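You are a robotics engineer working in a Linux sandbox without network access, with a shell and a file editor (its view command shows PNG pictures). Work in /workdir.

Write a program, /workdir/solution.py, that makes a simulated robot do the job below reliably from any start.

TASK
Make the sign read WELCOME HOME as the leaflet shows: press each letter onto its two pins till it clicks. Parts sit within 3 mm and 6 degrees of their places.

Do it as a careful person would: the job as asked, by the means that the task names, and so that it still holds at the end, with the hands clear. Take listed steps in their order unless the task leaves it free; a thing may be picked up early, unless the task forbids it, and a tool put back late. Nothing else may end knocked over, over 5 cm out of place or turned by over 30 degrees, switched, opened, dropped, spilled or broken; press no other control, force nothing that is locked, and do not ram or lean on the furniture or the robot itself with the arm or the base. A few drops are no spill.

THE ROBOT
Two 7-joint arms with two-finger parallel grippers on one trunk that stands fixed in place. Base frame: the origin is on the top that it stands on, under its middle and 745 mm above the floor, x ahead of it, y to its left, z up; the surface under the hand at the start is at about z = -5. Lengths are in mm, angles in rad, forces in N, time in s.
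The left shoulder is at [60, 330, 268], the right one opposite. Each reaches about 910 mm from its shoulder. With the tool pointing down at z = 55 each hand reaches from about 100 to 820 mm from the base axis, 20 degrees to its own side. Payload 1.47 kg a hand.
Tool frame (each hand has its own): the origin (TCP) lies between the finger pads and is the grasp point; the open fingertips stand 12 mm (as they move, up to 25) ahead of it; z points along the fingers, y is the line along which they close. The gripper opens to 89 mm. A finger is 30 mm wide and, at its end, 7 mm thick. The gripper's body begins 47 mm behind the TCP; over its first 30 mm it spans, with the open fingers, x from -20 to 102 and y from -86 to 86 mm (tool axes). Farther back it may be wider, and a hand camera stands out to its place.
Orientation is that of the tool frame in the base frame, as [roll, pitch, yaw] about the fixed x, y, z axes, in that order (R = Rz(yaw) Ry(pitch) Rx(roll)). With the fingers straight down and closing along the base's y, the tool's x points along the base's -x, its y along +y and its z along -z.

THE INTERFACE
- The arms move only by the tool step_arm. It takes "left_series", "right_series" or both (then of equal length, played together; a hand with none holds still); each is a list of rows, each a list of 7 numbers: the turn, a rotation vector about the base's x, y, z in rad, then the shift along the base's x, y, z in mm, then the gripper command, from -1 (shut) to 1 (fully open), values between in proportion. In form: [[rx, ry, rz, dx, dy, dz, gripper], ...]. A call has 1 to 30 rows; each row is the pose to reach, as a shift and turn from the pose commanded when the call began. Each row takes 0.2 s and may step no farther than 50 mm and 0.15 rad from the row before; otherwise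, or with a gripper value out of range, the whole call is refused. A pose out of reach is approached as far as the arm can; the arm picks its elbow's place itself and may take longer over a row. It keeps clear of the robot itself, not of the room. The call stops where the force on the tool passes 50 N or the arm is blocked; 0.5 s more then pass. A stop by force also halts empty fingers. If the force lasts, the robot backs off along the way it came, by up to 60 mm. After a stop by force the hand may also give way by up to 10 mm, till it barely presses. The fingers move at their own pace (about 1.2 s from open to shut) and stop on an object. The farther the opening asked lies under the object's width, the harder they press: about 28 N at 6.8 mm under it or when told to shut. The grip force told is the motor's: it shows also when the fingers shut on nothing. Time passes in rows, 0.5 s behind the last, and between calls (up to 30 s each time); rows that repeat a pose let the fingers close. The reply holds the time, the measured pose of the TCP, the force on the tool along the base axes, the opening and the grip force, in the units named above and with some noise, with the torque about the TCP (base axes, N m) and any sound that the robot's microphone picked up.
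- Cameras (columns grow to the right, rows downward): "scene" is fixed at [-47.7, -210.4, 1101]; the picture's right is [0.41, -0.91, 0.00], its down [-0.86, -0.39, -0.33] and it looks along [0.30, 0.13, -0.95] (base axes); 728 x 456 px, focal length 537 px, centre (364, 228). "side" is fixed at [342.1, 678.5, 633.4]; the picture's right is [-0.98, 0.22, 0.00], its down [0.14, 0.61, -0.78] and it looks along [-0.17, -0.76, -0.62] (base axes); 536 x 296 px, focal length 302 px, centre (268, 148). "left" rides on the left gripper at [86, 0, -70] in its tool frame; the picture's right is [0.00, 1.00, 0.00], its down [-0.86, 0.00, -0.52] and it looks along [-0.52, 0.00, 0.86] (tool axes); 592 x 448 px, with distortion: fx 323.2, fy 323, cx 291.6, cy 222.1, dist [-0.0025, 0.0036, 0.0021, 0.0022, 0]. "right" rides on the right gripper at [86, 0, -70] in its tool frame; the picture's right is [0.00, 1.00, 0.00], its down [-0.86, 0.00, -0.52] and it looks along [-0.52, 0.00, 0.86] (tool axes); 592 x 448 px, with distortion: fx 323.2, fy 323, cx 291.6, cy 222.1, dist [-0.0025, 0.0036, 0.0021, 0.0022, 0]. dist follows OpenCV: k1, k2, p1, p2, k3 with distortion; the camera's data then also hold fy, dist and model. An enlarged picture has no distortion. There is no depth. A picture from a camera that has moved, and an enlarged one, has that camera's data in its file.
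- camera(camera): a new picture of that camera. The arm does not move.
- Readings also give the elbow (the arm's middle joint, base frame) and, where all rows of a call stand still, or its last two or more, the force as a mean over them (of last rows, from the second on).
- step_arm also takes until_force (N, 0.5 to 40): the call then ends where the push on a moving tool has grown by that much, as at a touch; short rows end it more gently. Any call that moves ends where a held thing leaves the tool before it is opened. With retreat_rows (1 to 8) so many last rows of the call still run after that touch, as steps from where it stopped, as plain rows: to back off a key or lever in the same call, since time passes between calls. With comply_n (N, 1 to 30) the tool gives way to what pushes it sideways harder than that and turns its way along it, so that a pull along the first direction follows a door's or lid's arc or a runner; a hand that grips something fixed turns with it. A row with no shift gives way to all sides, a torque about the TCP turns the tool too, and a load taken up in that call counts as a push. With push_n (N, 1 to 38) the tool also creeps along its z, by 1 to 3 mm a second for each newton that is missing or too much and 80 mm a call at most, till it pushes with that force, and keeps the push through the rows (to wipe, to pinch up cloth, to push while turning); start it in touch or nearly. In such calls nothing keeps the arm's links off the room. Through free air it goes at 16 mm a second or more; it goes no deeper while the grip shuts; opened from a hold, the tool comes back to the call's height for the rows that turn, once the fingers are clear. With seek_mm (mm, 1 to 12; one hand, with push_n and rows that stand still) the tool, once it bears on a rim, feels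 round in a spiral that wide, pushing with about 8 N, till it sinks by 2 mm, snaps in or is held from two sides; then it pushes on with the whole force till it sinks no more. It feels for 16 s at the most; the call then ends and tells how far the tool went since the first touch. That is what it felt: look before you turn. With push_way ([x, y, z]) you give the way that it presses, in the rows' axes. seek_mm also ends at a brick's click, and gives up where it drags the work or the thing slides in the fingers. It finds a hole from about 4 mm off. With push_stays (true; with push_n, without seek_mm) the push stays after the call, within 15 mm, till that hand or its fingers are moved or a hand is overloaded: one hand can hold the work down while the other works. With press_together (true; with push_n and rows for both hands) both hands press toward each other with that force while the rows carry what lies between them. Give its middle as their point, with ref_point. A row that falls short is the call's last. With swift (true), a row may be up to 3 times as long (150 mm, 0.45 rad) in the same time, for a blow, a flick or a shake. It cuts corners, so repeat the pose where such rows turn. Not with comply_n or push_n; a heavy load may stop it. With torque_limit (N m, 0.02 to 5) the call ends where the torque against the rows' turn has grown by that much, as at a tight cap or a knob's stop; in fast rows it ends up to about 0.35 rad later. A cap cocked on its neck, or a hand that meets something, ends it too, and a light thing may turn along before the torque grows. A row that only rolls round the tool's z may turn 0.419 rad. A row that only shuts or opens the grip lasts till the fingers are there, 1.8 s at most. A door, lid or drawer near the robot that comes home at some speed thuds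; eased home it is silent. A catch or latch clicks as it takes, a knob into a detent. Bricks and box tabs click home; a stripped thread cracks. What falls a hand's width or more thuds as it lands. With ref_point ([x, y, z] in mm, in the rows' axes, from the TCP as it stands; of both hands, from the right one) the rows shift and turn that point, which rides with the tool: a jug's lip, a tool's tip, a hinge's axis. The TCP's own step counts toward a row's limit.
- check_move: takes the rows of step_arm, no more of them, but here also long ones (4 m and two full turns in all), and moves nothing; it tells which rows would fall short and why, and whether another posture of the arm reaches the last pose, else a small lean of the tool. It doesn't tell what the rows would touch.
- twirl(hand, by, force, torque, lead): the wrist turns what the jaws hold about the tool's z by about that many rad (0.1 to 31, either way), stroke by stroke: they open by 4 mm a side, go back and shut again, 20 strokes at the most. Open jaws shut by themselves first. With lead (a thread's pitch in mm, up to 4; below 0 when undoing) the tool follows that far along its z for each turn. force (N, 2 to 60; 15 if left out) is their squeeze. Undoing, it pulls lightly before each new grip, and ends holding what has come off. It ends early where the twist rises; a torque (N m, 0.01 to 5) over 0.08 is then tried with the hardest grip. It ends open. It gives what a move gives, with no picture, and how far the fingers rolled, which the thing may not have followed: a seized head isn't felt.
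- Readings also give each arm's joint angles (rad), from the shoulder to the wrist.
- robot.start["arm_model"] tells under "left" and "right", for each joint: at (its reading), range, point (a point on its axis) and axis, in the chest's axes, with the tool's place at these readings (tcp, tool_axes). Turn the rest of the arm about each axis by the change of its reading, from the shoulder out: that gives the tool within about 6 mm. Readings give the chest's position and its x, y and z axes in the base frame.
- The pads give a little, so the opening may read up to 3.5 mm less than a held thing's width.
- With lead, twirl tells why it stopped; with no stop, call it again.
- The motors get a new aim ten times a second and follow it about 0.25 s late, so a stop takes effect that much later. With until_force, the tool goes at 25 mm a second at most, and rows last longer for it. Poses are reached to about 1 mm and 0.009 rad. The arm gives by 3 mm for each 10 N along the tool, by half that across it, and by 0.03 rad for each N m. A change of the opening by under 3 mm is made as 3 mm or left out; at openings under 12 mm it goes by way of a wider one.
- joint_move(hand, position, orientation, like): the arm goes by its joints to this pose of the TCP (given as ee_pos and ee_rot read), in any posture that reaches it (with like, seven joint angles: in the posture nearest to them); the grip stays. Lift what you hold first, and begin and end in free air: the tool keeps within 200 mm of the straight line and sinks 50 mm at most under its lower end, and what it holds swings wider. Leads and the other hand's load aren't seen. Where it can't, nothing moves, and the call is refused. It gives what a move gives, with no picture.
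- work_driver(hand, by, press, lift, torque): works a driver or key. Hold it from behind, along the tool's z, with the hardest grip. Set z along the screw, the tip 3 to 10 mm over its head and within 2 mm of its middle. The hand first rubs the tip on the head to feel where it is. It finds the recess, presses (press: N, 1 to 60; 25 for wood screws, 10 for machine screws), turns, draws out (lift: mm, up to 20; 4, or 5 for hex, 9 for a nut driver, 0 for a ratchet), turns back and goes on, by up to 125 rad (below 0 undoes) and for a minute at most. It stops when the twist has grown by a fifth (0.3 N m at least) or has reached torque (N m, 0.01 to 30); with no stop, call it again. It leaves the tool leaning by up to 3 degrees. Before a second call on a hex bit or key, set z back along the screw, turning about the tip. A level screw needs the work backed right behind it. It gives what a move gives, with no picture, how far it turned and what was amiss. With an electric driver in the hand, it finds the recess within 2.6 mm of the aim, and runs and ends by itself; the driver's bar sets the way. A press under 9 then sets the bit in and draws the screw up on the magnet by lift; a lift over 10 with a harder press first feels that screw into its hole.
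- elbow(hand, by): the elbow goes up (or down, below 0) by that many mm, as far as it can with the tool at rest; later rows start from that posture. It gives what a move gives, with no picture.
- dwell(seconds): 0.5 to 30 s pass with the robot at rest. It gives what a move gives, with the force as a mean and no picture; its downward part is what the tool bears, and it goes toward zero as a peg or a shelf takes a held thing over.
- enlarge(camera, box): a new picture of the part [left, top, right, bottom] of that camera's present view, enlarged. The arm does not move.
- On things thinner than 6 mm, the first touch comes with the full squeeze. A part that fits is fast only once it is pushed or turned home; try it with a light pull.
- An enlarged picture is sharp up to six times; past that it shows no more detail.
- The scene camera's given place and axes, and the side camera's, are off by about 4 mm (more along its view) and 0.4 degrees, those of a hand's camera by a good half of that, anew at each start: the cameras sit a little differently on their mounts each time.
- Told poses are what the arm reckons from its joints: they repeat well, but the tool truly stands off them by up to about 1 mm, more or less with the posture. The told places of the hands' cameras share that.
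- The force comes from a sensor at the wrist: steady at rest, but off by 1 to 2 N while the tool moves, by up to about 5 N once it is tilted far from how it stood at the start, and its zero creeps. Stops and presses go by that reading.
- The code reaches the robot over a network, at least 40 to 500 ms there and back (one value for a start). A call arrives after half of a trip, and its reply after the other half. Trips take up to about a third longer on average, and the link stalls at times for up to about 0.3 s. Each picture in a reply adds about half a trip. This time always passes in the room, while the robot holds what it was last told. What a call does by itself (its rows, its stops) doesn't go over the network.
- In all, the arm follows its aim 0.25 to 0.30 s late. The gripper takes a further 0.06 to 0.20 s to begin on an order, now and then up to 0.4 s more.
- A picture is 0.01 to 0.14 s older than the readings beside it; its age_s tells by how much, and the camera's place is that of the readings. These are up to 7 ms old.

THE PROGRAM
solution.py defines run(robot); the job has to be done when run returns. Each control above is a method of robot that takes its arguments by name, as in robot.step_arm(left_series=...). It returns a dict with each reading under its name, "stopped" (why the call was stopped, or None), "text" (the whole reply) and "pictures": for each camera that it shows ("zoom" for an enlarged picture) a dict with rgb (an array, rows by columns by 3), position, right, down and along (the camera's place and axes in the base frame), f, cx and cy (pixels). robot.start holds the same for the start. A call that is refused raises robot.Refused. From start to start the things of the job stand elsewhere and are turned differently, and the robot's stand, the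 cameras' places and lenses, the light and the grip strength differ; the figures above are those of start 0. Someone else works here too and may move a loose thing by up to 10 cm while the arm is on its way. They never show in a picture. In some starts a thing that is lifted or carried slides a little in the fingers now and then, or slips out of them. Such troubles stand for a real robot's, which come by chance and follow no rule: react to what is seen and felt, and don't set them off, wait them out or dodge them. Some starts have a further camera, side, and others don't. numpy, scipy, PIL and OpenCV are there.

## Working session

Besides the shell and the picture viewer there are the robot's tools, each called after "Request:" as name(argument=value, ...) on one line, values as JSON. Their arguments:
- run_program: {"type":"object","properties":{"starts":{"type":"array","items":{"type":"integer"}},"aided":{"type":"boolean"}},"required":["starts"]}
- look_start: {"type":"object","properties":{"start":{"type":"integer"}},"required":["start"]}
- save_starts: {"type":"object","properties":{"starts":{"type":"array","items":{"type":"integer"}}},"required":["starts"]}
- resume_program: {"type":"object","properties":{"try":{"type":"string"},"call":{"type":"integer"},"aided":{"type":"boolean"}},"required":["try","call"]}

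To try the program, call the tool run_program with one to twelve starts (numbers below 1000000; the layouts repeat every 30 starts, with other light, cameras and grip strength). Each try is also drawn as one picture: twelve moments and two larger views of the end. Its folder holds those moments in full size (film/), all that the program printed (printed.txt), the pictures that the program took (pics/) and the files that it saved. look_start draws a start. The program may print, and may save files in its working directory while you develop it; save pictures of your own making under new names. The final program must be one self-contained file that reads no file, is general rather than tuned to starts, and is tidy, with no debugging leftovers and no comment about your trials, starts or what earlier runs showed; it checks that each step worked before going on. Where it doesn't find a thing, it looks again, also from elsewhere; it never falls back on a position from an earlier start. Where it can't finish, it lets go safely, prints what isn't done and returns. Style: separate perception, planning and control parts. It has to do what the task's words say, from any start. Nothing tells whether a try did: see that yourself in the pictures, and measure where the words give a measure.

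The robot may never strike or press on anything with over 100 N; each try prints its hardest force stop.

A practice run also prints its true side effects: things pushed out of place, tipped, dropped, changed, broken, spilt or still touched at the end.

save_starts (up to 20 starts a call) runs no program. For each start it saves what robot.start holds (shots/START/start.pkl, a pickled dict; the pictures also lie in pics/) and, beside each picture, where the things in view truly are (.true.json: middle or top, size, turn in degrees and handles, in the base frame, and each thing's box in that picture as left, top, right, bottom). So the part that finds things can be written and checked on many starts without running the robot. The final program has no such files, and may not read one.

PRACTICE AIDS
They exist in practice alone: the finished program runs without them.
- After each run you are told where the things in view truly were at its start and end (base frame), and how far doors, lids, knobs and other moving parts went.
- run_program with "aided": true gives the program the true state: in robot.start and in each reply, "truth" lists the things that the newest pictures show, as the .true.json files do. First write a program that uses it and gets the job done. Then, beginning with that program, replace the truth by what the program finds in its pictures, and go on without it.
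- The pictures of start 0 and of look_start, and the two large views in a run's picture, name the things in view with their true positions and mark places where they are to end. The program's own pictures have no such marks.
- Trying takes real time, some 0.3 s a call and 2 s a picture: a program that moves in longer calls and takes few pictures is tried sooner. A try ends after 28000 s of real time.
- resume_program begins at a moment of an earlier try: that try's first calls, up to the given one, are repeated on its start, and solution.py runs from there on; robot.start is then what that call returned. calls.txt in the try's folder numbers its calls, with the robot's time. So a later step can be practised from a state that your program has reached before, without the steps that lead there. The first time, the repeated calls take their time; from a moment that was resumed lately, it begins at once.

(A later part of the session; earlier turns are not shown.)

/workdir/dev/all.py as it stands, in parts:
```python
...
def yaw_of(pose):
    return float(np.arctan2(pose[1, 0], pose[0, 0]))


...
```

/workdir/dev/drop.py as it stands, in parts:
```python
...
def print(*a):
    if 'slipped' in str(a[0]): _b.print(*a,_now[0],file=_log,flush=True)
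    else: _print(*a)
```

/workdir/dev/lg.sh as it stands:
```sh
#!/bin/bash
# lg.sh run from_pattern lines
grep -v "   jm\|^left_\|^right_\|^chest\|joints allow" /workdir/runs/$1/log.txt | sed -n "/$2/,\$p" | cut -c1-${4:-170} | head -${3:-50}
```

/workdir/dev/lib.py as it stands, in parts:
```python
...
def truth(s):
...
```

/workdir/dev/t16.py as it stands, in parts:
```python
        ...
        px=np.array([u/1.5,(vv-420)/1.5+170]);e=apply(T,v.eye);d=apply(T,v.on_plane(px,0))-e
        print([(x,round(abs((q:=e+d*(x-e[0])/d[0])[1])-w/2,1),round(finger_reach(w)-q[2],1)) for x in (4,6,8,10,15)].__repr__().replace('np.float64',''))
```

View /workdir/dev/m.png

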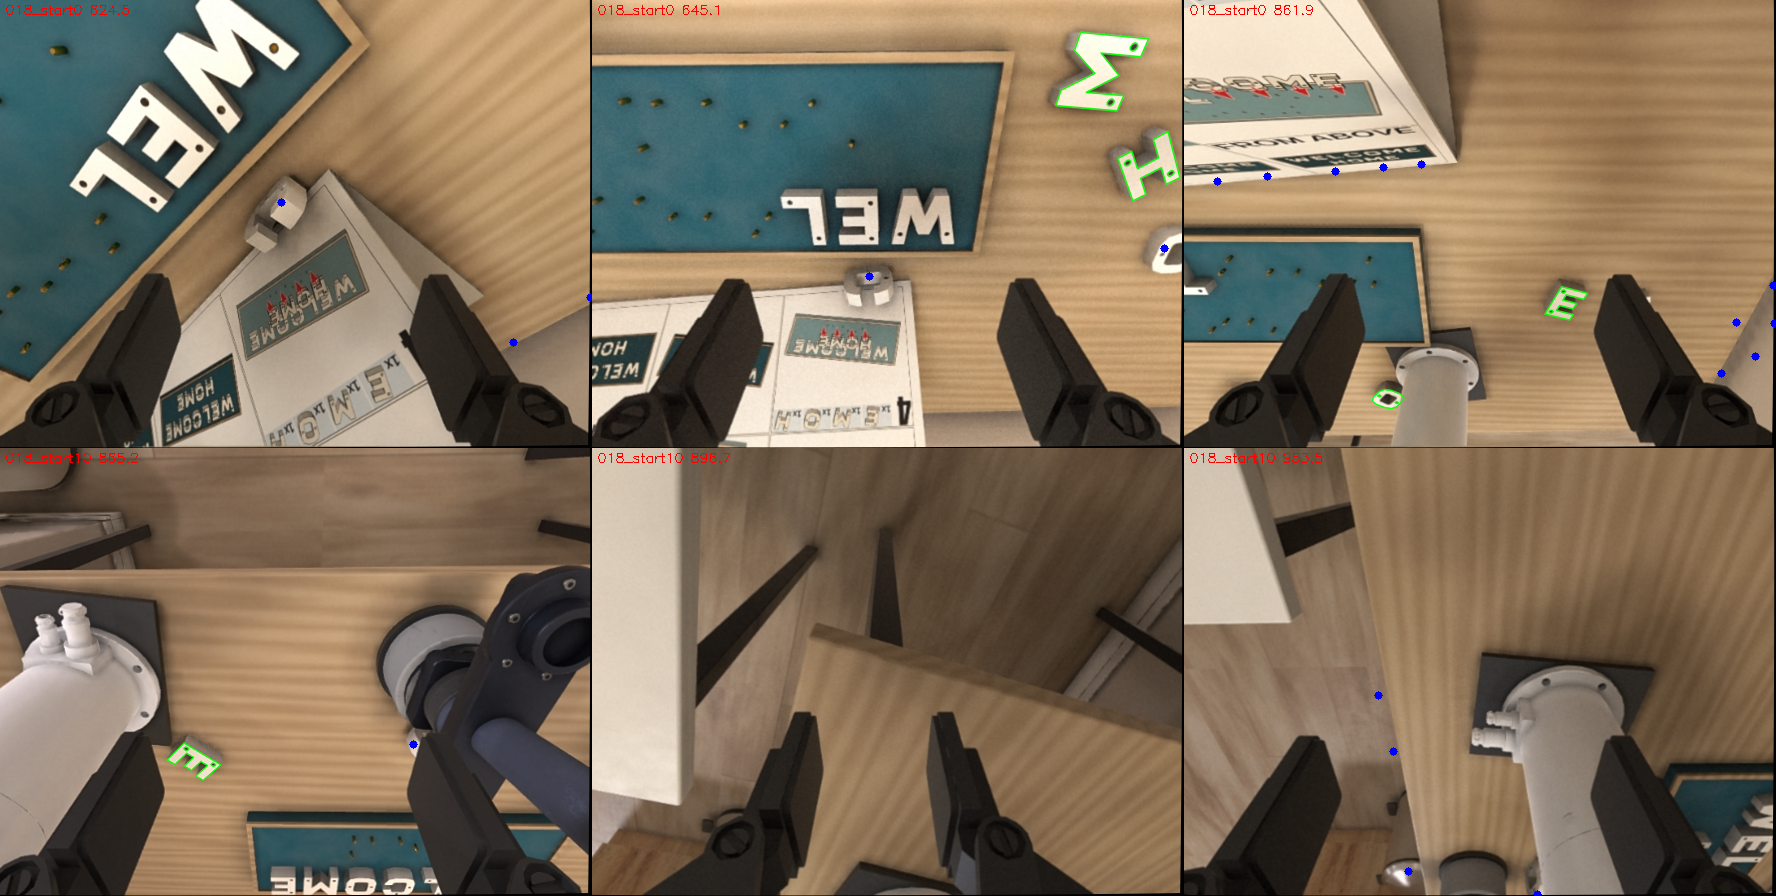

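Request:
run_program(starts=[12,14,15,18,19,20,23,26,27,29,39,55])

```text
start 12: the program ran to its end; ended at 570 s after 324 calls; force stops 0; side effects: none; picture: runs/019_start12/film.png
truly, at the start (base frame, mm): sign board middle [374.0, -185.0, 4.0], turned -84.0 degrees; wooden w letter middle [276.0, -486.0, -1.0], turned 110.0 degrees; wooden e letter middle [286.0, 148.0, -1.0], turned 103.0 degrees; wooden l letter middle [386.0, -493.0, -1.0], turned 56.0 degrees; wooden c letter middle [451.0, 152.0, -1.0], turned -95.0 degrees; wooden o letter middle [134.0, -185.0, -1.0], turned 43.0 degrees; wooden m letter middle [230.0, 69.0, -1.0], turned 96.0 degrees; wooden e letter middle [577.0, -535.0, -1.0], turned -2.0 degrees; wooden h letter middle [377.0, 96.0, -1.0], turned 145.0 degrees; wooden o letter middle [135.0, 196.0, -1.0], turned -49.0 degrees; wooden m letter middle [218.0, -600.0, -1.0], turned -70.0 degrees; wooden e letter middle [558.0, 252.0, -1.0], turned 173.0 degrees; sign leaflet middle [603.0, -158.0, 124.0], turned -81.0 degrees
truly, at the end (base frame, mm): sign board middle [375.0, -185.0, 4.0], turned -84.0 degrees; wooden w letter middle [398.0, -20.0, 15.0], turned -84.0 degrees; wooden e letter middle [405.0, -80.0, 15.0], turned -84.0 degrees; wooden l letter middle [410.0, -128.0, 15.0], turned -83.0 degrees; wooden c letter middle [416.0, -179.0, 15.0], turned -84.0 degrees; wooden o letter middle [330.0, -160.0, 15.0], turned -84.0 degrees; wooden m letter middle [336.0, -220.0, 15.0], turned -83.0 degrees; wooden e letter middle [436.0, -351.0, 15.0], turned -83.0 degrees; wooden h letter middle [323.0, -106.0, 15.0], turned 96.0 degrees; wooden o letter middle [423.0, -236.0, 15.0],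 turned -84.0 degrees; wooden m letter middle [429.0, -295.0, 15.0], turned -84.0 degrees; wooden e letter middle [343.0, -276.0, 15.0], turned -84.0 degrees
RESULT 11 11 564.6
The sign reads WELCOME HOME.
real 675 cpu 41

start 14: the program ran to its end; ended at 632 s after 314 calls; force stops 0; side effects: none; picture: runs/019_start14/film.png
truly, at the start (base frame, mm): sign board middle [316.0, -111.0, 13.0], turned -91.0 degrees; wooden w letter middle [102.0, -490.0, 8.0], turned 8.0 degrees; wooden e letter middle [456.0, 317.0, 8.0], turned 29.0 degrees; wooden l letter middle [366.0, -388.0, 8.0], turned 170.0 degrees; wooden c letter middle [347.0, 283.0, 8.0], turned -179.0 degrees; wooden o letter middle [48.0, -210.0, 8.0], turned 79.0 degrees; wooden m letter middle [102.0, -70.0, 8.0], turned 138.0 degrees; wooden e letter middle [496.0, -517.0, 8.0], turned -33.0 degrees; wooden h letter middle [452.0, 82.0, 8.0], turned 180.0 degrees; wooden o letter middle [432.0, 212.0, 8.0], turned 153.0 degrees; wooden m letter middle [274.0, -507.0, 8.0], turned 18.0 degrees; wooden e letter middle [247.0, 155.0, 8.0], turned -60.0 degrees; sign leaflet middle [615.0, -128.0, 132.0], turned -89.0 degrees
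truly, at the end (base frame, mm): sign board middle [316.0, -110.0, 13.0], turned -91.0 degrees; wooden w letter middle [362.0, 50.0, 24.0], turned -92.0 degrees; wooden e letter middle [360.0, -10.0, 24.0], turned -91.0 degrees; wooden l letter middle [359.0, -58.0, 24.0], turned -91.0 degrees; wooden c letter middle [358.0, -110.0, 24.0], turned -91.0 degrees; wooden o letter middle [275.0, -80.0, 24.0], turned -91.0 degrees; wooden m letter middle [355.0, -227.0, 24.0], turned -91.0 degrees; wooden e letter middle [354.0, -283.0, 24.0], turned -91.0 degrees; wooden h letter middle [276.0, -25.0, 24.0], turned 89.0 degrees; wooden o letter middle [356.0, -167.0, 24.0], turned 89.0 degrees; wooden m letter middle [273.0, -140.0, 24.0], turned -91.0 degrees; wooden e letter middle [272.0, -196.0, 24.0], turned -91.0 degrees
RESULT 11 11 626.6
The sign reads WELCOME HOME.
real 736 cpu 46

start 15: the program ran to its end; ended at 583 s after 306 calls; force stops 0; side effects: none; picture: runs/019_start15/film.png
truly, at the start (base frame, mm): sign board middle [338.0, -179.0, 4.0], turned -86.0 degrees; wooden w letter middle [559.0, -466.0, -1.0], turned -15.0 degrees; wooden e letter middle [482.0, -45.0, -1.0], turned -170.0 degrees; wooden l letter middle [461.0, -498.0, -1.0], turned 133.0 degrees; wooden c letter middle [363.0, 156.0, -1.0], turned 154.0 degrees; wooden o letter middle [675.0, -523.0, -1.0], turned 4.0 degrees; wooden m letter middle [155.0, -36.0, -1.0], turned 138.0 degrees; wooden e letter middle [218.0, -479.0, -1.0], turned -13.0 degrees; wooden h letter middle [121.0, 211.0, -1.0], turned -114.0 degrees; wooden o letter middle [570.0, 241.0, -1.0], turned 127.0 degrees; wooden m letter middle [319.0, -535.0, -1.0], turned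 -96.0 degrees; wooden e letter middle [234.0, 166.0, -1.0], turned -58.0 degrees; sign leaflet middle [641.0, -165.0, 124.0], turned -86.0 degrees
truly, at the end (base frame, mm): sign board middle [338.0, -178.0, 4.0], turned -86.0 degrees; wooden w letter middle [370.0, -14.0, 15.0], turned -86.0 degrees; wooden e letter middle [373.0, -74.0, 15.0], turned -86.0 degrees; wooden l letter middle [376.0, -122.0, 15.0], turned -86.0 degrees; wooden c letter middle [379.0, -174.0, 15.0], turned -86.0 degrees; wooden o letter middle [294.0, -151.0, 15.0], turned 94.0 degrees; wooden m letter middle [387.0, -291.0, 15.0], turned -86.0 degrees; wooden e letter middle [301.0, -267.0, 15.0], turned -86.0 degrees; wooden h letter middle [290.0, -96.0, 15.0], turned 94.0 degrees; wooden o letter middle [383.0, -231.0, 15.0], turned 94.0 degrees; wooden m letter middle [297.0, -211.0, 15.0], turned -86.0 degrees; wooden e letter middle [390.0, -347.0, 15.0], turned -86.0 degrees
RESULT 11 11 578.9
The sign reads WELCOME HOME.
real 708 cpu 45

start 18: the program ran to its end; ended at 673 s after 351 calls; force stops 0; side effects: none; picture: runs/019_start18/film.png
truly, at the start (base frame, mm): sign board middle [347.0, 8.0, 11.0], turned -86.0 degrees; wooden w letter middle [499.0, -387.0, 6.0], turned -149.0 degrees; wooden e letter middle [356.0, 296.0, 6.0], turned 86.0 degrees; wooden l letter middle [212.0, -124.0, 6.0], turned 179.0 degrees; wooden c letter middle [162.0, 436.0, 6.0], turned 124.0 degrees; wooden o letter middle [283.0, -355.0, 6.0], turned -89.0 degrees; wooden m letter middle [252.0, 286.0, 6.0], turned -19.0 degrees; wooden e letter middle [555.0, -203.0, 6.0], turned -72.0 degrees; wooden h letter middle [461.0, 296.0, 6.0], turned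 -76.0 degrees; wooden o letter middle [308.0, 378.0, 6.0], turned 32.0 degrees; wooden m letter middle [151.0, -24.0, 6.0], turned -47.0 degrees; wooden e letter middle [46.0, 144.0, 6.0], turned -8.0 degrees; sign leaflet middle [555.0, 50.0, 131.0], turned -87.0 degrees
truly, at the end (base frame, mm): sign board middle [347.0, 9.0, 11.0], turned -86.0 degrees; wooden w letter middle [378.0, 172.0, 22.0], turned -86.0 degrees; wooden e letter middle [382.0, 112.0, 22.0], turned -86.0 degrees; wooden l letter middle [385.0, 64.0, 22.0], turned -86.0 degrees; wooden c letter middle [389.0, 12.0, 22.0], turned -86.0 degrees; wooden o letter middle [303.0, 35.0, 22.0], turned 93.0 degrees; wooden m letter middle [307.0, -25.0, 22.0], turned -86.0 degrees; wooden e letter middle [311.0, -80.0, 22.0], turned -86.0 degrees; wooden h letter middle [299.0, 90.0, 22.0], turned 94.0 degrees; wooden o letter middle [392.0, -45.0, 22.0], turned -86.0 degrees; wooden m letter middle [396.0, -104.0, 22.0], turned -86.0 degrees; wooden e letter middle [400.0, -160.0, 22.0], turned -86.0 degrees
RESULT 11 11 670.0
The sign reads WELCOME HOME.
real 808 cpu 51

start 19: the program ran to its end; ended at 519 s after 274 calls; force stops 0; side effects: none; picture: runs/019_start19/film.png
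truly, at the start (base frame, mm): sign board middle [341.0, -91.0, 12.0], turned -88.0 degrees; wooden w letter middle [278.0, -385.0, 7.0], turned -74.0 degrees; wooden e letter middle [166.0, 41.0, 7.0], turned 57.0 degrees; wooden l letter middle [409.0, -365.0, 7.0], turned -69.0 degrees; wooden c letter middle [410.0, 249.0, 7.0], turned 23.0 degrees; wooden o letter middle [132.0, -93.0, 7.0], turned 154.0 degrees; wooden m letter middle [216.0, 229.0, 7.0], turned -38.0 degrees; wooden e letter middle [333.0, -564.0, 7.0], turned -40.0 degrees; wooden h letter middle [494.0, 195.0, 7.0], turned -163.0 degrees; wooden o letter middle [321.0, 245.0, 7.0], turned -67.0 degrees; wooden m letter middle [424.0, -469.0, 7.0], turned -45.0 degrees; wooden e letter middle [650.0, 170.0, 7.0], turned -170.0 degrees; sign leaflet middle [564.0, -97.0, 131.0], turned -88.0 degrees
truly, at the end (base frame, mm): sign board middle [341.0, -90.0, 12.0], turned -88.0 degrees; wooden w letter middle [377.0, 72.0, 23.0], turned -88.0 degrees; wooden e letter middle [379.0, 12.0, 23.0], turned -88.0 degrees; wooden l letter middle [381.0, -36.0, 23.0], turned -88.0 degrees; wooden c letter middle [383.0, -87.0, 23.0], turned -88.0 degrees; wooden o letter middle [386.0, -144.0, 23.0], turned -88.0 degrees; wooden m letter middle [301.0, -122.0, 23.0], turned -87.0 degrees; wooden e letter middle [390.0, -260.0, 23.0], turned -88.0 degrees; wooden h letter middle [296.0, -8.0, 23.0], turned -88.0 degrees; wooden o letter middle [298.0, -63.0, 23.0], turned 92.0 degrees; wooden m letter middle [388.0, -204.0, 23.0], turned -88.0 degrees; wooden e letter middle [303.0, -178.0, 23.0], turned -88.0 degrees
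RESULT 11 11 513.9
The sign reads WELCOME HOME.
real 649 cpu 43

start 20: the program ran to its end; ended at 743 s after 371 calls; force stops 0; side effects: none; picture: runs/019_start20/film.png
truly, at the start (base frame, mm): sign board middle [310.0, -73.0, 9.0], turned -95.0 degrees; wooden w letter middle [203.0, -393.0, 4.0], turned 109.0 degrees; wooden e letter middle [460.0, 351.0, 4.0], turned -101.0 degrees; wooden l letter middle [384.0, -434.0, 4.0], turned 33.0 degrees; wooden c letter middle [405.0, 229.0, 4.0], turned 89.0 degrees; wooden o letter middle [56.0, -521.0, 4.0], turned -37.0 degrees; wooden m letter middle [190.0, 216.0, 4.0], turned 93.0 degrees; wooden e letter middle [284.0, -367.0, 4.0], turned -43.0 degrees; wooden h letter middle [68.0, 84.0, 4.0], turned -59.0 degrees; wooden o letter middle [250.0, 365.0, 4.0], turned -36.0 degrees; wooden m letter middle [323.0, -525.0, 4.0], turned -161.0 degrees; wooden e letter middle [273.0, 276.0, 4.0], turned 157.0 degrees; sign leaflet middle [561.0, -131.0, 129.0], turned -88.0 degrees
truly, at the end (base frame, mm): sign board middle [311.0, -73.0, 9.0], turned -95.0 degrees; wooden w letter middle [367.0, 83.0, 21.0], turned -95.0 degrees; wooden e letter middle [362.0, 24.0, 21.0], turned -95.0 degrees; wooden l letter middle [357.0, -24.0, 21.0], turned -95.0 degrees; wooden c letter middle [353.0, -76.0, 21.0], turned -95.0 degrees; wooden o letter middle [271.0, -40.0, 21.0], turned 85.0 degrees; wooden m letter middle [266.0, -100.0, 21.0], turned -95.0 degrees; wooden e letter middle [261.0, -156.0, 21.0], turned -95.0 degrees; wooden h letter middle [276.0, 15.0, 21.0], turned 85.0 degrees; wooden o letter middle [347.0, -133.0, 21.0], turned -95.0 degrees; wooden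 m letter middle [342.0, -193.0, 21.0], turned -95.0 degrees; wooden e letter middle [337.0, -248.0, 21.0], turned -95.0 degrees
L (3w): it slipped out of the fingers. 156.2
L (3w): it does not show in the fingers. 190.8
L (3w): it does not show in the fingers. 193.2
L (3w): it does not show in the fingers. 195.6
RESULT 11 11 737.8
The sign reads WELCOME HOME.
real 880 cpu 56

start 23: the program ran to its end; ended at 873 s after 398 calls; force stops 0; side effects: none; picture: runs/019_start23/film.png
truly, at the start (base frame, mm): sign board middle [334.0, 19.0, 8.0], turned -88.0 degrees; wooden w letter middle [571.0, -323.0, 3.0], turned -168.0 degrees; wooden e letter middle [179.0, 19.0, 3.0], turned 132.0 degrees; wooden l letter middle [153.0, -128.0, 3.0], turned -53.0 degrees; wooden c letter middle [383.0, 348.0, 3.0], turned 91.0 degrees; wooden o letter middle [440.0, -352.0, 3.0], turned 36.0 degrees; wooden m letter middle [298.0, 297.0, 3.0], turned -151.0 degrees; wooden e letter middle [226.0, -346.0, 3.0], turned 36.0 degrees; wooden h letter middle [29.0, 133.0, 3.0], turned 149.0 degrees; wooden o letter middle [517.0, 274.0, 3.0], turned -18.0 degrees; wooden m letter middle [164.0, -432.0, 3.0], turned 36.0 degrees; wooden e letter middle [380.0, 480.0, 3.0], turned 43.0 degrees; sign leaflet middle [578.0, 0.0, 128.0], turned -87.0 degrees
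truly, at the end (base frame, mm): sign board middle [335.0, 20.0, 8.0], turned -88.0 degrees; wooden w letter middle [370.0, 182.0, 20.0], turned -88.0 degrees; wooden e letter middle [373.0, 122.0, 20.0], turned -88.0 degrees; wooden l letter middle [375.0, 74.0, 20.0], turned -88.0 degrees; wooden c letter middle [377.0, 22.0, 20.0], turned -88.0 degrees; wooden o letter middle [379.0, -35.0, 20.0], turned -88.0 degrees; wooden m letter middle [381.0, -95.0, 20.0], turned -88.0 degrees; wooden e letter middle [296.0, -69.0, 20.0], turned -88.0 degrees; wooden h letter middle [289.0, 102.0, 20.0], turned -88.0 degrees; wooden o letter middle [292.0, 47.0, 20.0], turned -87.0 degrees; wooden m letter middle [294.0, -13.0, 20.0], turned -88.0 degrees; wooden e letter middle [384.0, -151.0, 20.0], turned -88.0 degrees
  NO CLICK
E (4h): it slipped out of the fingers. 769.7
RESULT 11 10 844.8
RESULT 11 11 867.5
The sign reads WELCOME HOME.
real 1039 cpu 59

start 26: the program ran to its end; ended at 666 s after 328 calls; force stops 0; side effects: none; picture: runs/019_start26/film.png
truly, at the start (base frame, mm): sign board middle [308.0, -124.0, 11.0], turned -93.0 degrees; wooden w letter middle [221.0, -409.0, 6.0], turned 86.0 degrees; wooden e letter middle [323.0, 174.0, 6.0], turned 34.0 degrees; wooden l letter middle [166.0, -491.0, 6.0], turned -45.0 degrees; wooden c letter middle [469.0, 230.0, 6.0], turned 41.0 degrees; wooden o letter middle [384.0, -435.0, 6.0], turned -26.0 degrees; wooden m letter middle [133.0, -105.0, 6.0], turned -12.0 degrees; wooden e letter middle [251.0, -514.0, 6.0], turned 168.0 degrees; wooden h letter middle [473.0, -20.0, 6.0], turned -16.0 degrees; wooden o letter middle [171.0, 128.0, 6.0], turned 73.0 degrees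; wooden m letter middle [145.0, -247.0, 6.0], turned -172.0 degrees; wooden e letter middle [493.0, 333.0, 6.0], turned -53.0 degrees; sign leaflet middle [605.0, -130.0, 131.0], turned -95.0 degrees
truly, at the end (base frame, mm): sign board middle [308.0, -124.0, 11.0], turned -93.0 degrees; wooden w letter middle [358.0, 35.0, 23.0], turned -93.0 degrees; wooden e letter middle [262.0, -208.0, 23.0], turned -93.0 degrees; wooden l letter middle [353.0, -73.0, 23.0], turned -93.0 degrees; wooden c letter middle [350.0, -125.0, 23.0], turned -93.0 degrees; wooden o letter middle [347.0, -182.0, 23.0], turned 87.0 degrees; wooden m letter middle [344.0, -242.0, 23.0], turned -93.0 degrees; wooden e letter middle [342.0, -298.0, 23.0], turned -93.0 degrees; wooden h letter middle [270.0, -37.0, 23.0], turned -93.0 degrees; wooden o letter middle [268.0, -92.0, 23.0], turned -93.0 degrees; wooden m letter middle [265.0, -152.0, 23.0], turned -93.0 degrees; wooden e letter middle [355.0, -25.0, 23.0], turned -93.0 degrees
RESULT 11 11 659.7
The sign reads WELCOME HOME.
real 785 cpu 49

start 27: the program ran to its end; ended at 632 s after 328 calls; force stops 0; side effects: none; picture: runs/019_start27/film.png
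truly, at the start (base frame, mm): sign board middle [313.0, -165.0, 11.0], turned -81.0 degrees; wooden w letter middle [221.0, -508.0, 6.0], turned 39.0 degrees; wooden e letter middle [123.0, 213.0, 6.0], turned -117.0 degrees; wooden l letter middle [507.0, -386.0, 6.0], turned -69.0 degrees; wooden c letter middle [462.0, -77.0, 6.0], turned -160.0 degrees; wooden o letter middle [614.0, -432.0, 6.0], turned -20.0 degrees; wooden m letter middle [389.0, 160.0, 6.0], turned 135.0 degrees; wooden e letter middle [396.0, -467.0, 6.0], turned -174.0 degrees; wooden h letter middle [129.0, 120.0, 6.0], turned -17.0 degrees; wooden o letter middle [463.0, 319.0, 6.0], turned -167.0 degrees; wooden m letter middle [299.0, -461.0, 6.0], turned 176.0 degrees; wooden e letter middle [266.0, 251.0, 6.0], turned 170.0 degrees; sign leaflet middle [629.0, -121.0, 130.0], turned -86.0 degrees
truly, at the end (base frame, mm): sign board middle [313.0, -165.0, 11.0], turned -81.0 degrees; wooden w letter middle [330.0, 1.0, 22.0], turned -81.0 degrees; wooden e letter middle [284.0, -257.0, 22.0], turned -81.0 degrees; wooden l letter middle [346.0, -106.0, 22.0], turned -81.0 degrees; wooden c letter middle [354.0, -157.0, 22.0], turned -81.0 degrees; wooden o letter middle [363.0, -214.0, 22.0], turned -81.0 degrees; wooden m letter middle [372.0, -273.0, 22.0], turned -81.0 degrees; wooden e letter middle [339.0, -59.0, 22.0], turned -81.0 degrees; wooden h letter middle [258.0, -88.0, 22.0], turned 99.0 degrees; wooden o letter middle [267.0, -142.0, 22.0], turned 99.0 degrees; wooden m letter middle [276.0, -201.0, 22.0], turned -81.0 degrees; wooden e letter middle [380.0, -329.0, 22.0], turned -81.0 degrees
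M (6w): it slipped out of the fingers. 290.9
RESULT 11 11 627.8
The sign reads WELCOME HOME.
real 766 cpu 52

start 29: the program ran to its end; ended at 776 s after 436 calls; force stops 0; side effects: none; picture: runs/019_start29/film.png
truly, at the start (base frame, mm): sign board middle [330.0, -56.0, 10.0], turned -84.0 degrees; wooden w letter middle [226.0, -402.0, 5.0], turned -117.0 degrees; wooden e letter middle [294.0, 356.0, 5.0], turned -178.0 degrees; wooden l letter middle [519.0, -406.0, 5.0], turned -100.0 degrees; wooden c letter middle [154.0, 185.0, 5.0], turned 18.0 degrees; wooden o letter middle [470.0, -561.0, 5.0], turned -90.0 degrees; wooden m letter middle [467.0, 411.0, 5.0], turned 82.0 degrees; wooden e letter middle [447.0, -334.0, 5.0], turned 163.0 degrees; wooden h letter middle [475.0, -90.0, 5.0], turned -47.0 degrees; wooden o letter middle [347.0, 221.0, 5.0], turned -76.0 degrees; wooden m letter middle [374.0, -556.0, 5.0], turned -175.0 degrees; wooden e letter middle [445.0, 326.0, 5.0], turned 115.0 degrees; sign leaflet middle [624.0, -9.0, 130.0], turned -84.0 degrees
truly, at the end (base frame, mm): sign board middle [330.0, -55.0, 10.0], turned -84.0 degrees; wooden w letter middle [355.0, 109.0, 22.0], turned -84.0 degrees; wooden e letter middle [297.0, -146.0, 22.0], turned -84.0 degrees; wooden l letter middle [366.0, 2.0, 22.0], turned -84.0 degrees; wooden c letter middle [372.0, -50.0, 22.0], turned -84.0 degrees; wooden o letter middle [285.0, -30.0, 22.0], turned 96.0 degrees; wooden m letter middle [384.0, -167.0, 22.0], turned -84.0 degrees; wooden e letter middle [390.0, -222.0, 22.0], turned -84.0 degrees; wooden h letter middle [280.0, 24.0, 22.0], turned -84.0 degrees; wooden o letter middle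 [378.0, -107.0, 22.0], turned -84.0 degrees; wooden m letter middle [292.0, -90.0, 22.0], turned -84.0 degrees; wooden e letter middle [362.0, 49.0, 22.0], turned -84.0 degrees
E (2w): it slipped out of the fingers. 97.5
M (3h): it slipped out of the fingers. 480.7
M (3h): it does not click, so it may have landed face down. 580.7
RESULT 11 11 771.8
The sign reads WELCOME HOME.
real 948 cpu 78

start 39: the program ran to its end; ended at 539 s after 296 calls; force stops 0; side effects: none; picture: runs/019_start39/film.png
truly, at the start (base frame, mm): sign board middle [336.0, -206.0, 9.0], turned -92.0 degrees; wooden w letter middle [194.0, -551.0, 4.0], turned 99.0 degrees; wooden e letter middle [25.0, 103.0, 4.0], turned -130.0 degrees; wooden l letter middle [416.0, -476.0, 4.0], turned -119.0 degrees; wooden c letter middle [506.0, 39.0, 4.0], turned 24.0 degrees; wooden o letter middle [418.0, -594.0, 4.0], turned 88.0 degrees; wooden m letter middle [424.0, 130.0, 4.0], turned -48.0 degrees; wooden e letter middle [116.0, -425.0, 4.0], turned -166.0 degrees; wooden h letter middle [585.0, 58.0, 4.0], turned 179.0 degrees; wooden o letter middle [308.0, 57.0, 4.0], turned -89.0 degrees; wooden m letter middle [470.0, -670.0, 4.0], turned -6.0 degrees; wooden e letter middle [127.0, 14.0, 4.0], turned -117.0 degrees; sign leaflet middle [584.0, -223.0, 129.0], turned -90.0 degrees
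truly, at the end (base frame, mm): sign board middle [336.0, -206.0, 9.0], turned -92.0 degrees; wooden w letter middle [385.0, -47.0, 20.0], turned -92.0 degrees; wooden e letter middle [371.0, -379.0, 20.0], turned -93.0 degrees; wooden l letter middle [380.0, -155.0, 20.0], turned -92.0 degrees; wooden c letter middle [378.0, -207.0, 20.0], turned -92.0 degrees; wooden o letter middle [295.0, -175.0, 20.0], turned 88.0 degrees; wooden m letter middle [373.0, -324.0, 20.0], turned -93.0 degrees; wooden e letter middle [290.0, -290.0, 20.0], turned -92.0 degrees; wooden h letter middle [298.0, -120.0, 20.0], turned 87.0 degrees; wooden o letter middle [376.0, -264.0, 20.0], turned -93.0 degrees; wooden m letter middle [293.0, -235.0, 20.0], turned -92.0 degrees; wooden e letter middle [382.0, -107.0, 20.0], turned -92.0 degrees
RESULT 11 11 533.9
The sign reads WELCOME HOME.
real 678 cpu 49

start 55: the program ran to its end; ended at 656 s after 377 calls; force stops 0; side effects: none; picture: runs/019_start55/film.png
truly, at the start (base frame, mm): sign board middle [231.0, -98.0, 8.0], turned 88.0 degrees; wooden w letter middle [465.0, -524.0, 3.0], turned -24.0 degrees; wooden e letter middle [346.0, 182.0, 3.0], turned -23.0 degrees; wooden l letter middle [391.0, -186.0, 3.0], turned 23.0 degrees; wooden c letter middle [464.0, 191.0, 3.0], turned -104.0 degrees; wooden o letter middle [436.0, -280.0, 3.0], turned 86.0 degrees; wooden m letter middle [18.0, 102.0, 3.0], turned 173.0 degrees; wooden e letter middle [435.0, -425.0, 3.0], turned -12.0 degrees; wooden h letter middle [318.0, 360.0, 3.0], turned -12.0 degrees; wooden o letter middle [222.0, 332.0, 3.0], turned 147.0 degrees; wooden m letter middle [189.0, -419.0, 3.0], turned 170.0 degrees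; wooden e letter middle [546.0, 299.0, 3.0], turned -159.0 degrees; sign leaflet middle [585.0, -124.0, 128.0], turned -85.0 degrees
truly, at the end (base frame, mm): sign board middle [231.0, -98.0, 8.0], turned 88.0 degrees; wooden w letter middle [183.0, -258.0, 19.0], turned 88.0 degrees; wooden e letter middle [185.0, -198.0, 19.0], turned 88.0 degrees; wooden l letter middle [187.0, -150.0, 19.0], turned 88.0 degrees; wooden c letter middle [189.0, -98.0, 19.0], turned 88.0 degrees; wooden o letter middle [192.0, -41.0, 19.0], turned 87.0 degrees; wooden m letter middle [194.0, 19.0, 19.0], turned 87.0 degrees; wooden e letter middle [277.0, -14.0, 19.0], turned 88.0 degrees; wooden h letter middle [270.0, -184.0, 19.0], turned -92.0 degrees; wooden o letter middle [272.0, -129.0, 19.0], turned 88.0 degrees; wooden m letter middle [274.0, -69.0, 19.0], turned 88.0 degrees; wooden e letter middle [196.0, 75.0, 19.0], turned 88.0 degrees
M (3h): it did not slide onto its pins. 551.8
RESULT 11 11 650.9
The sign reads WELCOME HOME.
real 819 cpu 52
```

```bash
cd /workdir/dev && cat > t30.py <<'E'
from lib import *
for s in (9,25):
    t=truth(s);print(s,t['board'][:3,3],np.degrees(yaw_of(t['board'])),t['leaflet'][:3,3],np.degrees(yaw_of(t['leaflet'])))
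    print([(n,*P[:2,3].round()) for n,P in t['letters']])
E
python3 t30.py | sed 's/np.float64//g'; ./lg.sh 019_start20 "SLOT L" 45; echo; ./lg.sh 019_start23 "SLOT" 400 | grep -B16 -A3 "NO CLICK"; ./lg.sh 019_start23 "RESULT" 20; echo;  ./lg.sh 019_start55 SLOT 400 | grep -B14 -A12 "did not slide"
```

```text
9 [ 310. -119.    6.] -47.0 [498.  44. -10.] -45.0
[('W', (453.0), (-464.0)), ('E', (-129.0), (-120.0)), ('L', (557.0), (-254.0)), ('C', (257.0), (174.0)), ('O', (642.0), (-336.0)), ('M', (135.0), (180.0)), ('E', (309.0), (-430.0)), ('H', (299.0), (243.0)), ('O', (104.0), (47.0)), ('M', (732.0), (-353.0)), ('E', (6.0), (-112.0))]
25 [231. -98.  11.] 88.0 [ 585. -124.   -5.] -85.0
[('W', (465.0), (-524.0)), ('E', (346.0), (182.0)), ('L', (391.0), (-186.0)), ('C', (464.0), (191.0)), ('O', (436.0), (-280.0)), ('M', (18.0), (102.0)), ('E', (435.0), (-425.0)), ('H', (318.0), (360.0)), ('O', (222.0), (332.0)), ('M', (189.0), (-419.0)), ('E', (546.0), (299.0))]
SLOT L 138.2
 pick [ 381.4  -433.15   11.75] 33 right 0 lie 1 lean 0.0 play 14.0 cost 0.0 0.1
  seen [ 384.46 -434.21   12.46] 1.0 0.007
  grip 0.6 27.4 F [-0.2, 0.0, 0.5] off [ 0.03 -0.29 -0.56]
  STOP 156.2 stopped in row 4 (right hand): the held thing left the tool; the commanded pose is now the measured one
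L (3w): it slipped out of the fingers. 156.2
  askew
 pick [ 380.17 -421.94   12.19] 44 right 0 lie 1 lean 0.0 play 14.0 cost 0.0 0.2
  seen [ 380.93 -421.36   12.51] 1.0 0.008
  grip 0.6 27.1 F [-0.1, 0.5, 0.8] off [ 0.52 -0.1  -0.41]
 mount 0.1
  held 0.65 [-0.04 -0.3  -5.92] [ 2.26  3.39 -0.91] w 50.0
L (3w): it does not show in the fingers. 190.8
 mount 0.1
  held 0.72 [-0.44 -0.51 -6.5 ] [ 2.54  4.02 -1.42] w 50.0
L (3w): it does not show in the fingers. 193.2
 mount 0.1
  held 0.69 [-0.18 -0.35 -6.2 ] [ 2.46  3.65 -1.21] w 50.0
L (3w): it does not show in the fingers. 195.6
 lay [137.76 -11.58  -3.32] 0.4
  held 0.98 [ 0.65 -0.28 -5.42] [1.11 4.6  0.02] w 50.0
 pick [137.76 -11.58  12.68] -135 left 0 lie 1 lean 0.0 play 14.0 cost 0.0 0.6
  seen [137.43 -11.57  11.85] 1.0 0.004
  grip 0.6 27.1 F [0.2, 0.0, 0.4] off [ 0.15 -0.07  0.18]
 mount 0.1
  held 0.9 [ 0.02 -0.25 -0.6 ] [ 0.51  0.2  -0.71] w 50.0
  seat 7 7 miss [0.08 0.23] moved [-0.73  0.18 -0.08] 0.06
  above [  0.24   0.4   -0.14  -0.02   0.29 -23.01]
  down [ 0.21  0.02 -5.81] [0.1, 0.0, 0.4]
  down [0.11 0.27 0.79] [1.8, -1.6, 0.5]
  held 1.0 [ 0.58 -0.16  0.52] [-0.53 -0.11  0.63] w 50.0
  sits [-0.44 -0.65  0.73] [-0.07  0.23  0.65]
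  heard snap 272.5
  tip press 0.5 left [-0.5   0.93  2.25] [-0.3, 0.2, 1.8] True
SLOT C 273.9
 pick [406.4  229.11  12.45] 88 right 0 lie 1 lean 0.0 play 14.0 cost 0.0 0.0
  seen [406.27 228.8   11.26] 1.0 0.007
  grip 0.6 27.3 F [-0.5, 0.5, 0.5] off [ 0.64  0.34 -0.74]
 mount 0.1
  held 0.92 [ 0.23 -0.16 -1.08] [-0.04  0.29 -0.07] w 50.0
  seat 6 6 miss [0.13 0.06] moved [ 0.88 -0.72 -0.53] -0.02
  above [ -0.17   0.07   0.02   0.18   0.27 -22.55]
  down [ 0.24  0.36 -6.35] [0.1, 0.9, 0.0]
  down [ 0.06 -0.13  0.65] [-0.1, 0.4, 0.3]
  held 1.0 [ 0.12 -0.12 -0.13] [ 0.02  0.16 -0.08] w 50.0

  seen [177.9   19.96  10.95] 1.0 0.004
  grip 0.5 27.0 F [-0.3, 0.2, 0.4] off [-0.4  -0.45  0.04]
 mount 0.1
  held 0.89 [ 0.04  0.16 -0.28] [ 0.01 -1.17  0.19] w 49.9
  seat 3 3 miss [0.14 0.22] moved [0.25 0.   0.81] 0.17
  above [  0.06   0.39   0.12  -0.01  -0.43 -22.7 ]
  down [-0.71  0.27 -8.59] [-0.3, -0.2, 0.4]
  down [-0.42  0.39 -8.6 ] [0.2, 0.3, 1.1]
  down [ 0.6   0.52 -7.42] [-0.7, -3.2, 2.2]
  held 1.0 [-0.18 -0.13 -0.2 ] [0.13 0.63 0.01] w 49.9
  sits [-0.48 -1.22  1.46] [ 1.09 -0.71 -0.63]
  tip press 0.5 right [-0.32 -0.96  0.64] [-0.6, -0.4, 3.6] True
  tip press 0 right [-0.56 -2.53  0.44] [-0.5, 0.4, 2.7] True
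  tip press 1 right [-0.49 -1.69  0.44] [0.2, 0.2, 2.9] True
  tip press 0 right [ 0.74 -1.53  0.64] [-0.8, 0.4, 2.6] True
  tip press 1 right [ 0.11 -0.59  0.54] [-0.2, -0.1, 2.8] True
  NO CLICK
SLOT L 172.9
 pick [ 153.18 -125.12   11.03] -53 left 0 lie 1 lean 0.0 play 14.0 cost 0.0 0.8
  seen [ 153.09 -127.99   11.98] 1.0 0.006
RESULT 11 10 844.8
SLOT E 844.8
  heard snap 859.3
  tip press 0.5 left [-0.56  0.4   2.03] [-0.9, 0.6, 0.9] True
  mounted W 0.98 [-0.88  0.6   0.75] 0.005
  mounted E 1.0 [-1.16  0.53  1.29] 0.001
  mounted L 1.0 [-0.61  0.82  0.61] 0.007
  mounted C 1.0 [-0.78  0.54  1.1 ] 0.006
  mounted O 1.0 [-0.33  0.36  0.58] 0.005
  mounted M 0.99 [-1.05  0.81  1.89] 0.007
  mounted E 1.0 [-0.66  0.54  1.54] 0.007
  mounted H 0.98 [-0.63  0.95 -0.02] 0.008
  mounted O 1.0 [-0.68  0.65  0.44] 0.014
  mounted M 0.99 [-1.01  0.66  1.71] 0.009
  mounted E 1.0 [-0.92  0.68  1.71] 0.012
RESULT 11 11 867.5
The sign reads WELCOME HOME.
real 1039 cpu 59

  heard snap 493.7
  tip press 0.5 left [0.14 0.66 1.21] [0.0, 0.4, 1.3] True
SLOT M 494.9
 pick [ 187.22 -415.14   12.92] 169 right 1 lie 1 lean 0.0 play 14.0 cost 1.0 7.0
  seen [ 188.34 -418.54   10.58] 1.0 0.005
  grip 0.5 27.3 F [0.1, -0.3, 0.2] off [ 0.04 -0.31 -0.36]
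 mount 0.8
  held 0.97 [ 2.63 -0.14 -6.22] [0.33 9.3  0.73] w 49.9
  seat 4 4 miss [0.07 0.04] moved [-0.77 -0.07 -0.1 ] -0.1
  above [ -0.1   -0.07  -0.07   0.33   0.31 -22.78]
  down [-1.38  0.02 -6.04] [0.0, 0.0, -0.4]
  down [-0.49  0.34 -1.32] [-0.1, -0.2, 0.1]
  held 0.92 [ 0.17 -0.    1.76] [-0.91 -5.67 -1.03] w 49.9
  sits [-0.2   0.38  4.18] [ 5.72 -1.29 -0.99]
M (3h): it did not slide onto its pins. 551.8
 mount 0.5
  held 0.98 [-1.21  0.37  0.65] [0.62 0.3  0.95] w 49.9
  seat 4 4 miss [0.05 0.02] moved [ 0.13 -0.34 -0.09] -0.07
  above [  0.03  -0.03   0.23   0.41   0.14 -22.44]
  down [-0.2  -0.   -6.54] [0.1, -0.1, -0.1]
  down [ 0.26 -0.    0.14] [0.5, 0.9, 0.5]
  held 0.85 [-0.52 -0.15  0.75] [-0.52 -1.57 -0.45] w 49.9
  sits [ 0.   -0.76  1.29] [ 1.57 -0.66 -0.34]
  tip press 0.5 right [-1.26 -0.62  0.32] [-0.2, -0.1, 3.2] True
  tip press 0 right [-1.22 -0.6   0.62] [0.2, -0.5, 2.9] True
  heard snap 601.5
  tip press 1 right [-0.3   0.67  1.52] [-1.4, -1.5, 3.2] True
```

```bash
cd /workdir && for r in runs/01[5-9]_*; do [ -f $r/log.txt ] || continue; echo -n "$r: "; awk '/^SLOT/{if(s)printf "%s%d ",s,n; s=$2;n=0} /tip press/{n++} END{printf "%s%d\n",s,n}' $r/log.txt; done; df -h /workdir | tail -1; du -sh runs shots
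```

```text
runs/015_start0: W1 E1 L1 C1 O1 M1 E1 H1 O1 M1 E1
runs/015_start1: W1 E1 L1 C1 O1 M3 E1 H1 O1 M5 E0 E0
runs/015_start13: W1 E1 L1 C1 O1 M1 E0 H1 O1 M1 E3 E0
runs/015_start16: W1 E1 L1 C1 O1 M0 E1 H1 O1 M3 E1 M1
runs/015_start2: W1 E1 L1 C1 O1 M1 E1 H1 O1 M1 E1
runs/015_start9: W1 E1 L1 C1 O1 M1 E1 H1 O1 M0 E1 M1
runs/016_start22: 0
runs/017_start1: W1 E1 L0 C1 O1 M2 E1 H1 O0 M1 E1 L0 O0
runs/017_start11: W1 E3 L1 C1 O1 M1 E1 H1 O1 M1 E0 E0
runs/017_start13: W1 E1 L1 C1 O1 M1 E1 H1 O1 M1 E2
runs/017_start17: W1 E1 L1 C1 O1 M1 E1 H1 O1 M1 E1
runs/017_start21: W1 E1 L1 C1 O1 M2 E1 H1 O1 M1 E1
runs/017_start24: W1 E2 L1 C1 O0 M1 E1 H1 O1 M1 E1 O1
runs/017_start25: W1 E1 L1 C1 O1 M1 E1 H1 O0 M1 E1 C0 O0
runs/017_start28: W1 E1 L1 C1 O1 M1 E1 H1 O1 M1 E3
runs/017_start3: W5 E3 L1 C1 O1 M1 E1 H1 O1 M1 E1 W0
runs/017_start6: W1 E1 L1 C1 O1 M1 E1 H1 O1 M1 E1
runs/017_start7: W1 E1 L1 C1 O1 M1 E1 H1 O1 M1 E1
runs/017_start9: W1 E1 L1 C1 O1 M1 E1 H1 O0 M0 E0 C1 O0 M1 E1
runs/018_start0: W1 E7 L1 C1 O6 M6 E1 H1 O6 M6 E6
runs/018_start10: W1 E2 L1 C1 O1 M1 E1 H1 O0 M6 E1 O0
runs/018_start4: W1 E8 L1 C1 O1 M1 E1 H1 O1 M6 E6
runs/018_start8: W6 E11 L1 C1 O6 M1 E7 H1 O1 M1 E1
runs/019_start12: W1 E1 L1 C1 O1 M1 E1 H1 O1 M1 E1
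runs/019_start14: W1 E1 L1 C1 O1 M1 E1 H1 O1 M1 E1
runs/019_start15: W1 E1 L1 C1 O1 M1 E1 H1 O1 M1 E1
runs/019_start18: W1 E5 L1 C1 O1 M1 E1 H1 O1 M1 E1
runs/019_start19: W1 E1 L1 C1 O1 M1 E1 H1 O1 M1 E1
runs/019_start20: W1 E1 L1 C1 O1 M1 E1 H1 O1 M1 E1
runs/019_start23: W1 E5 L1 C1 O1 M1 E1 H1 O1 M1 E1 E1
runs/019_start26: W1 E1 L1 C1 O1 M1 E1 H1 O1 M1 E1
runs/019_start27: W1 E3 L1 C1 O1 M1 E1 H1 O1 M1 E1
runs/019_start29: W1 E1 L1 C1 O1 M1 E1 H1 O1 M6 E1
runs/019_start39: W1 E1 L1 C1 O1 M1 E1 H1 O1 M1 E1
runs/019_start55: W1 E1 L1 C1 O1 M1 E1 H1 O1 M3 E1
/dev/vda        252G  3.0G   79G   4% /
1.4G	runs
131M	shots
```

```bash
cd /workdir && awk '$2>135 && $2<175' runs/019_start23/calls.txt | cut -c1-260
```

```text
58 139.6 s step_arm
59 141.1 s step_arm
60 142.4 s joint_move
61 143.7 s step_arm
62 150.3 s step_arm
63 151.9 s step_arm
64 153.2 s joint_move
65 154.4 s step_arm
66 160.8 s step_arm
67 162.4 s step_arm
68 163.7 s joint_move
69 165.0 s step_arm
70 171.4 s step_arm
71 172.9 s step_arm
72 174.9 s step_arm
```

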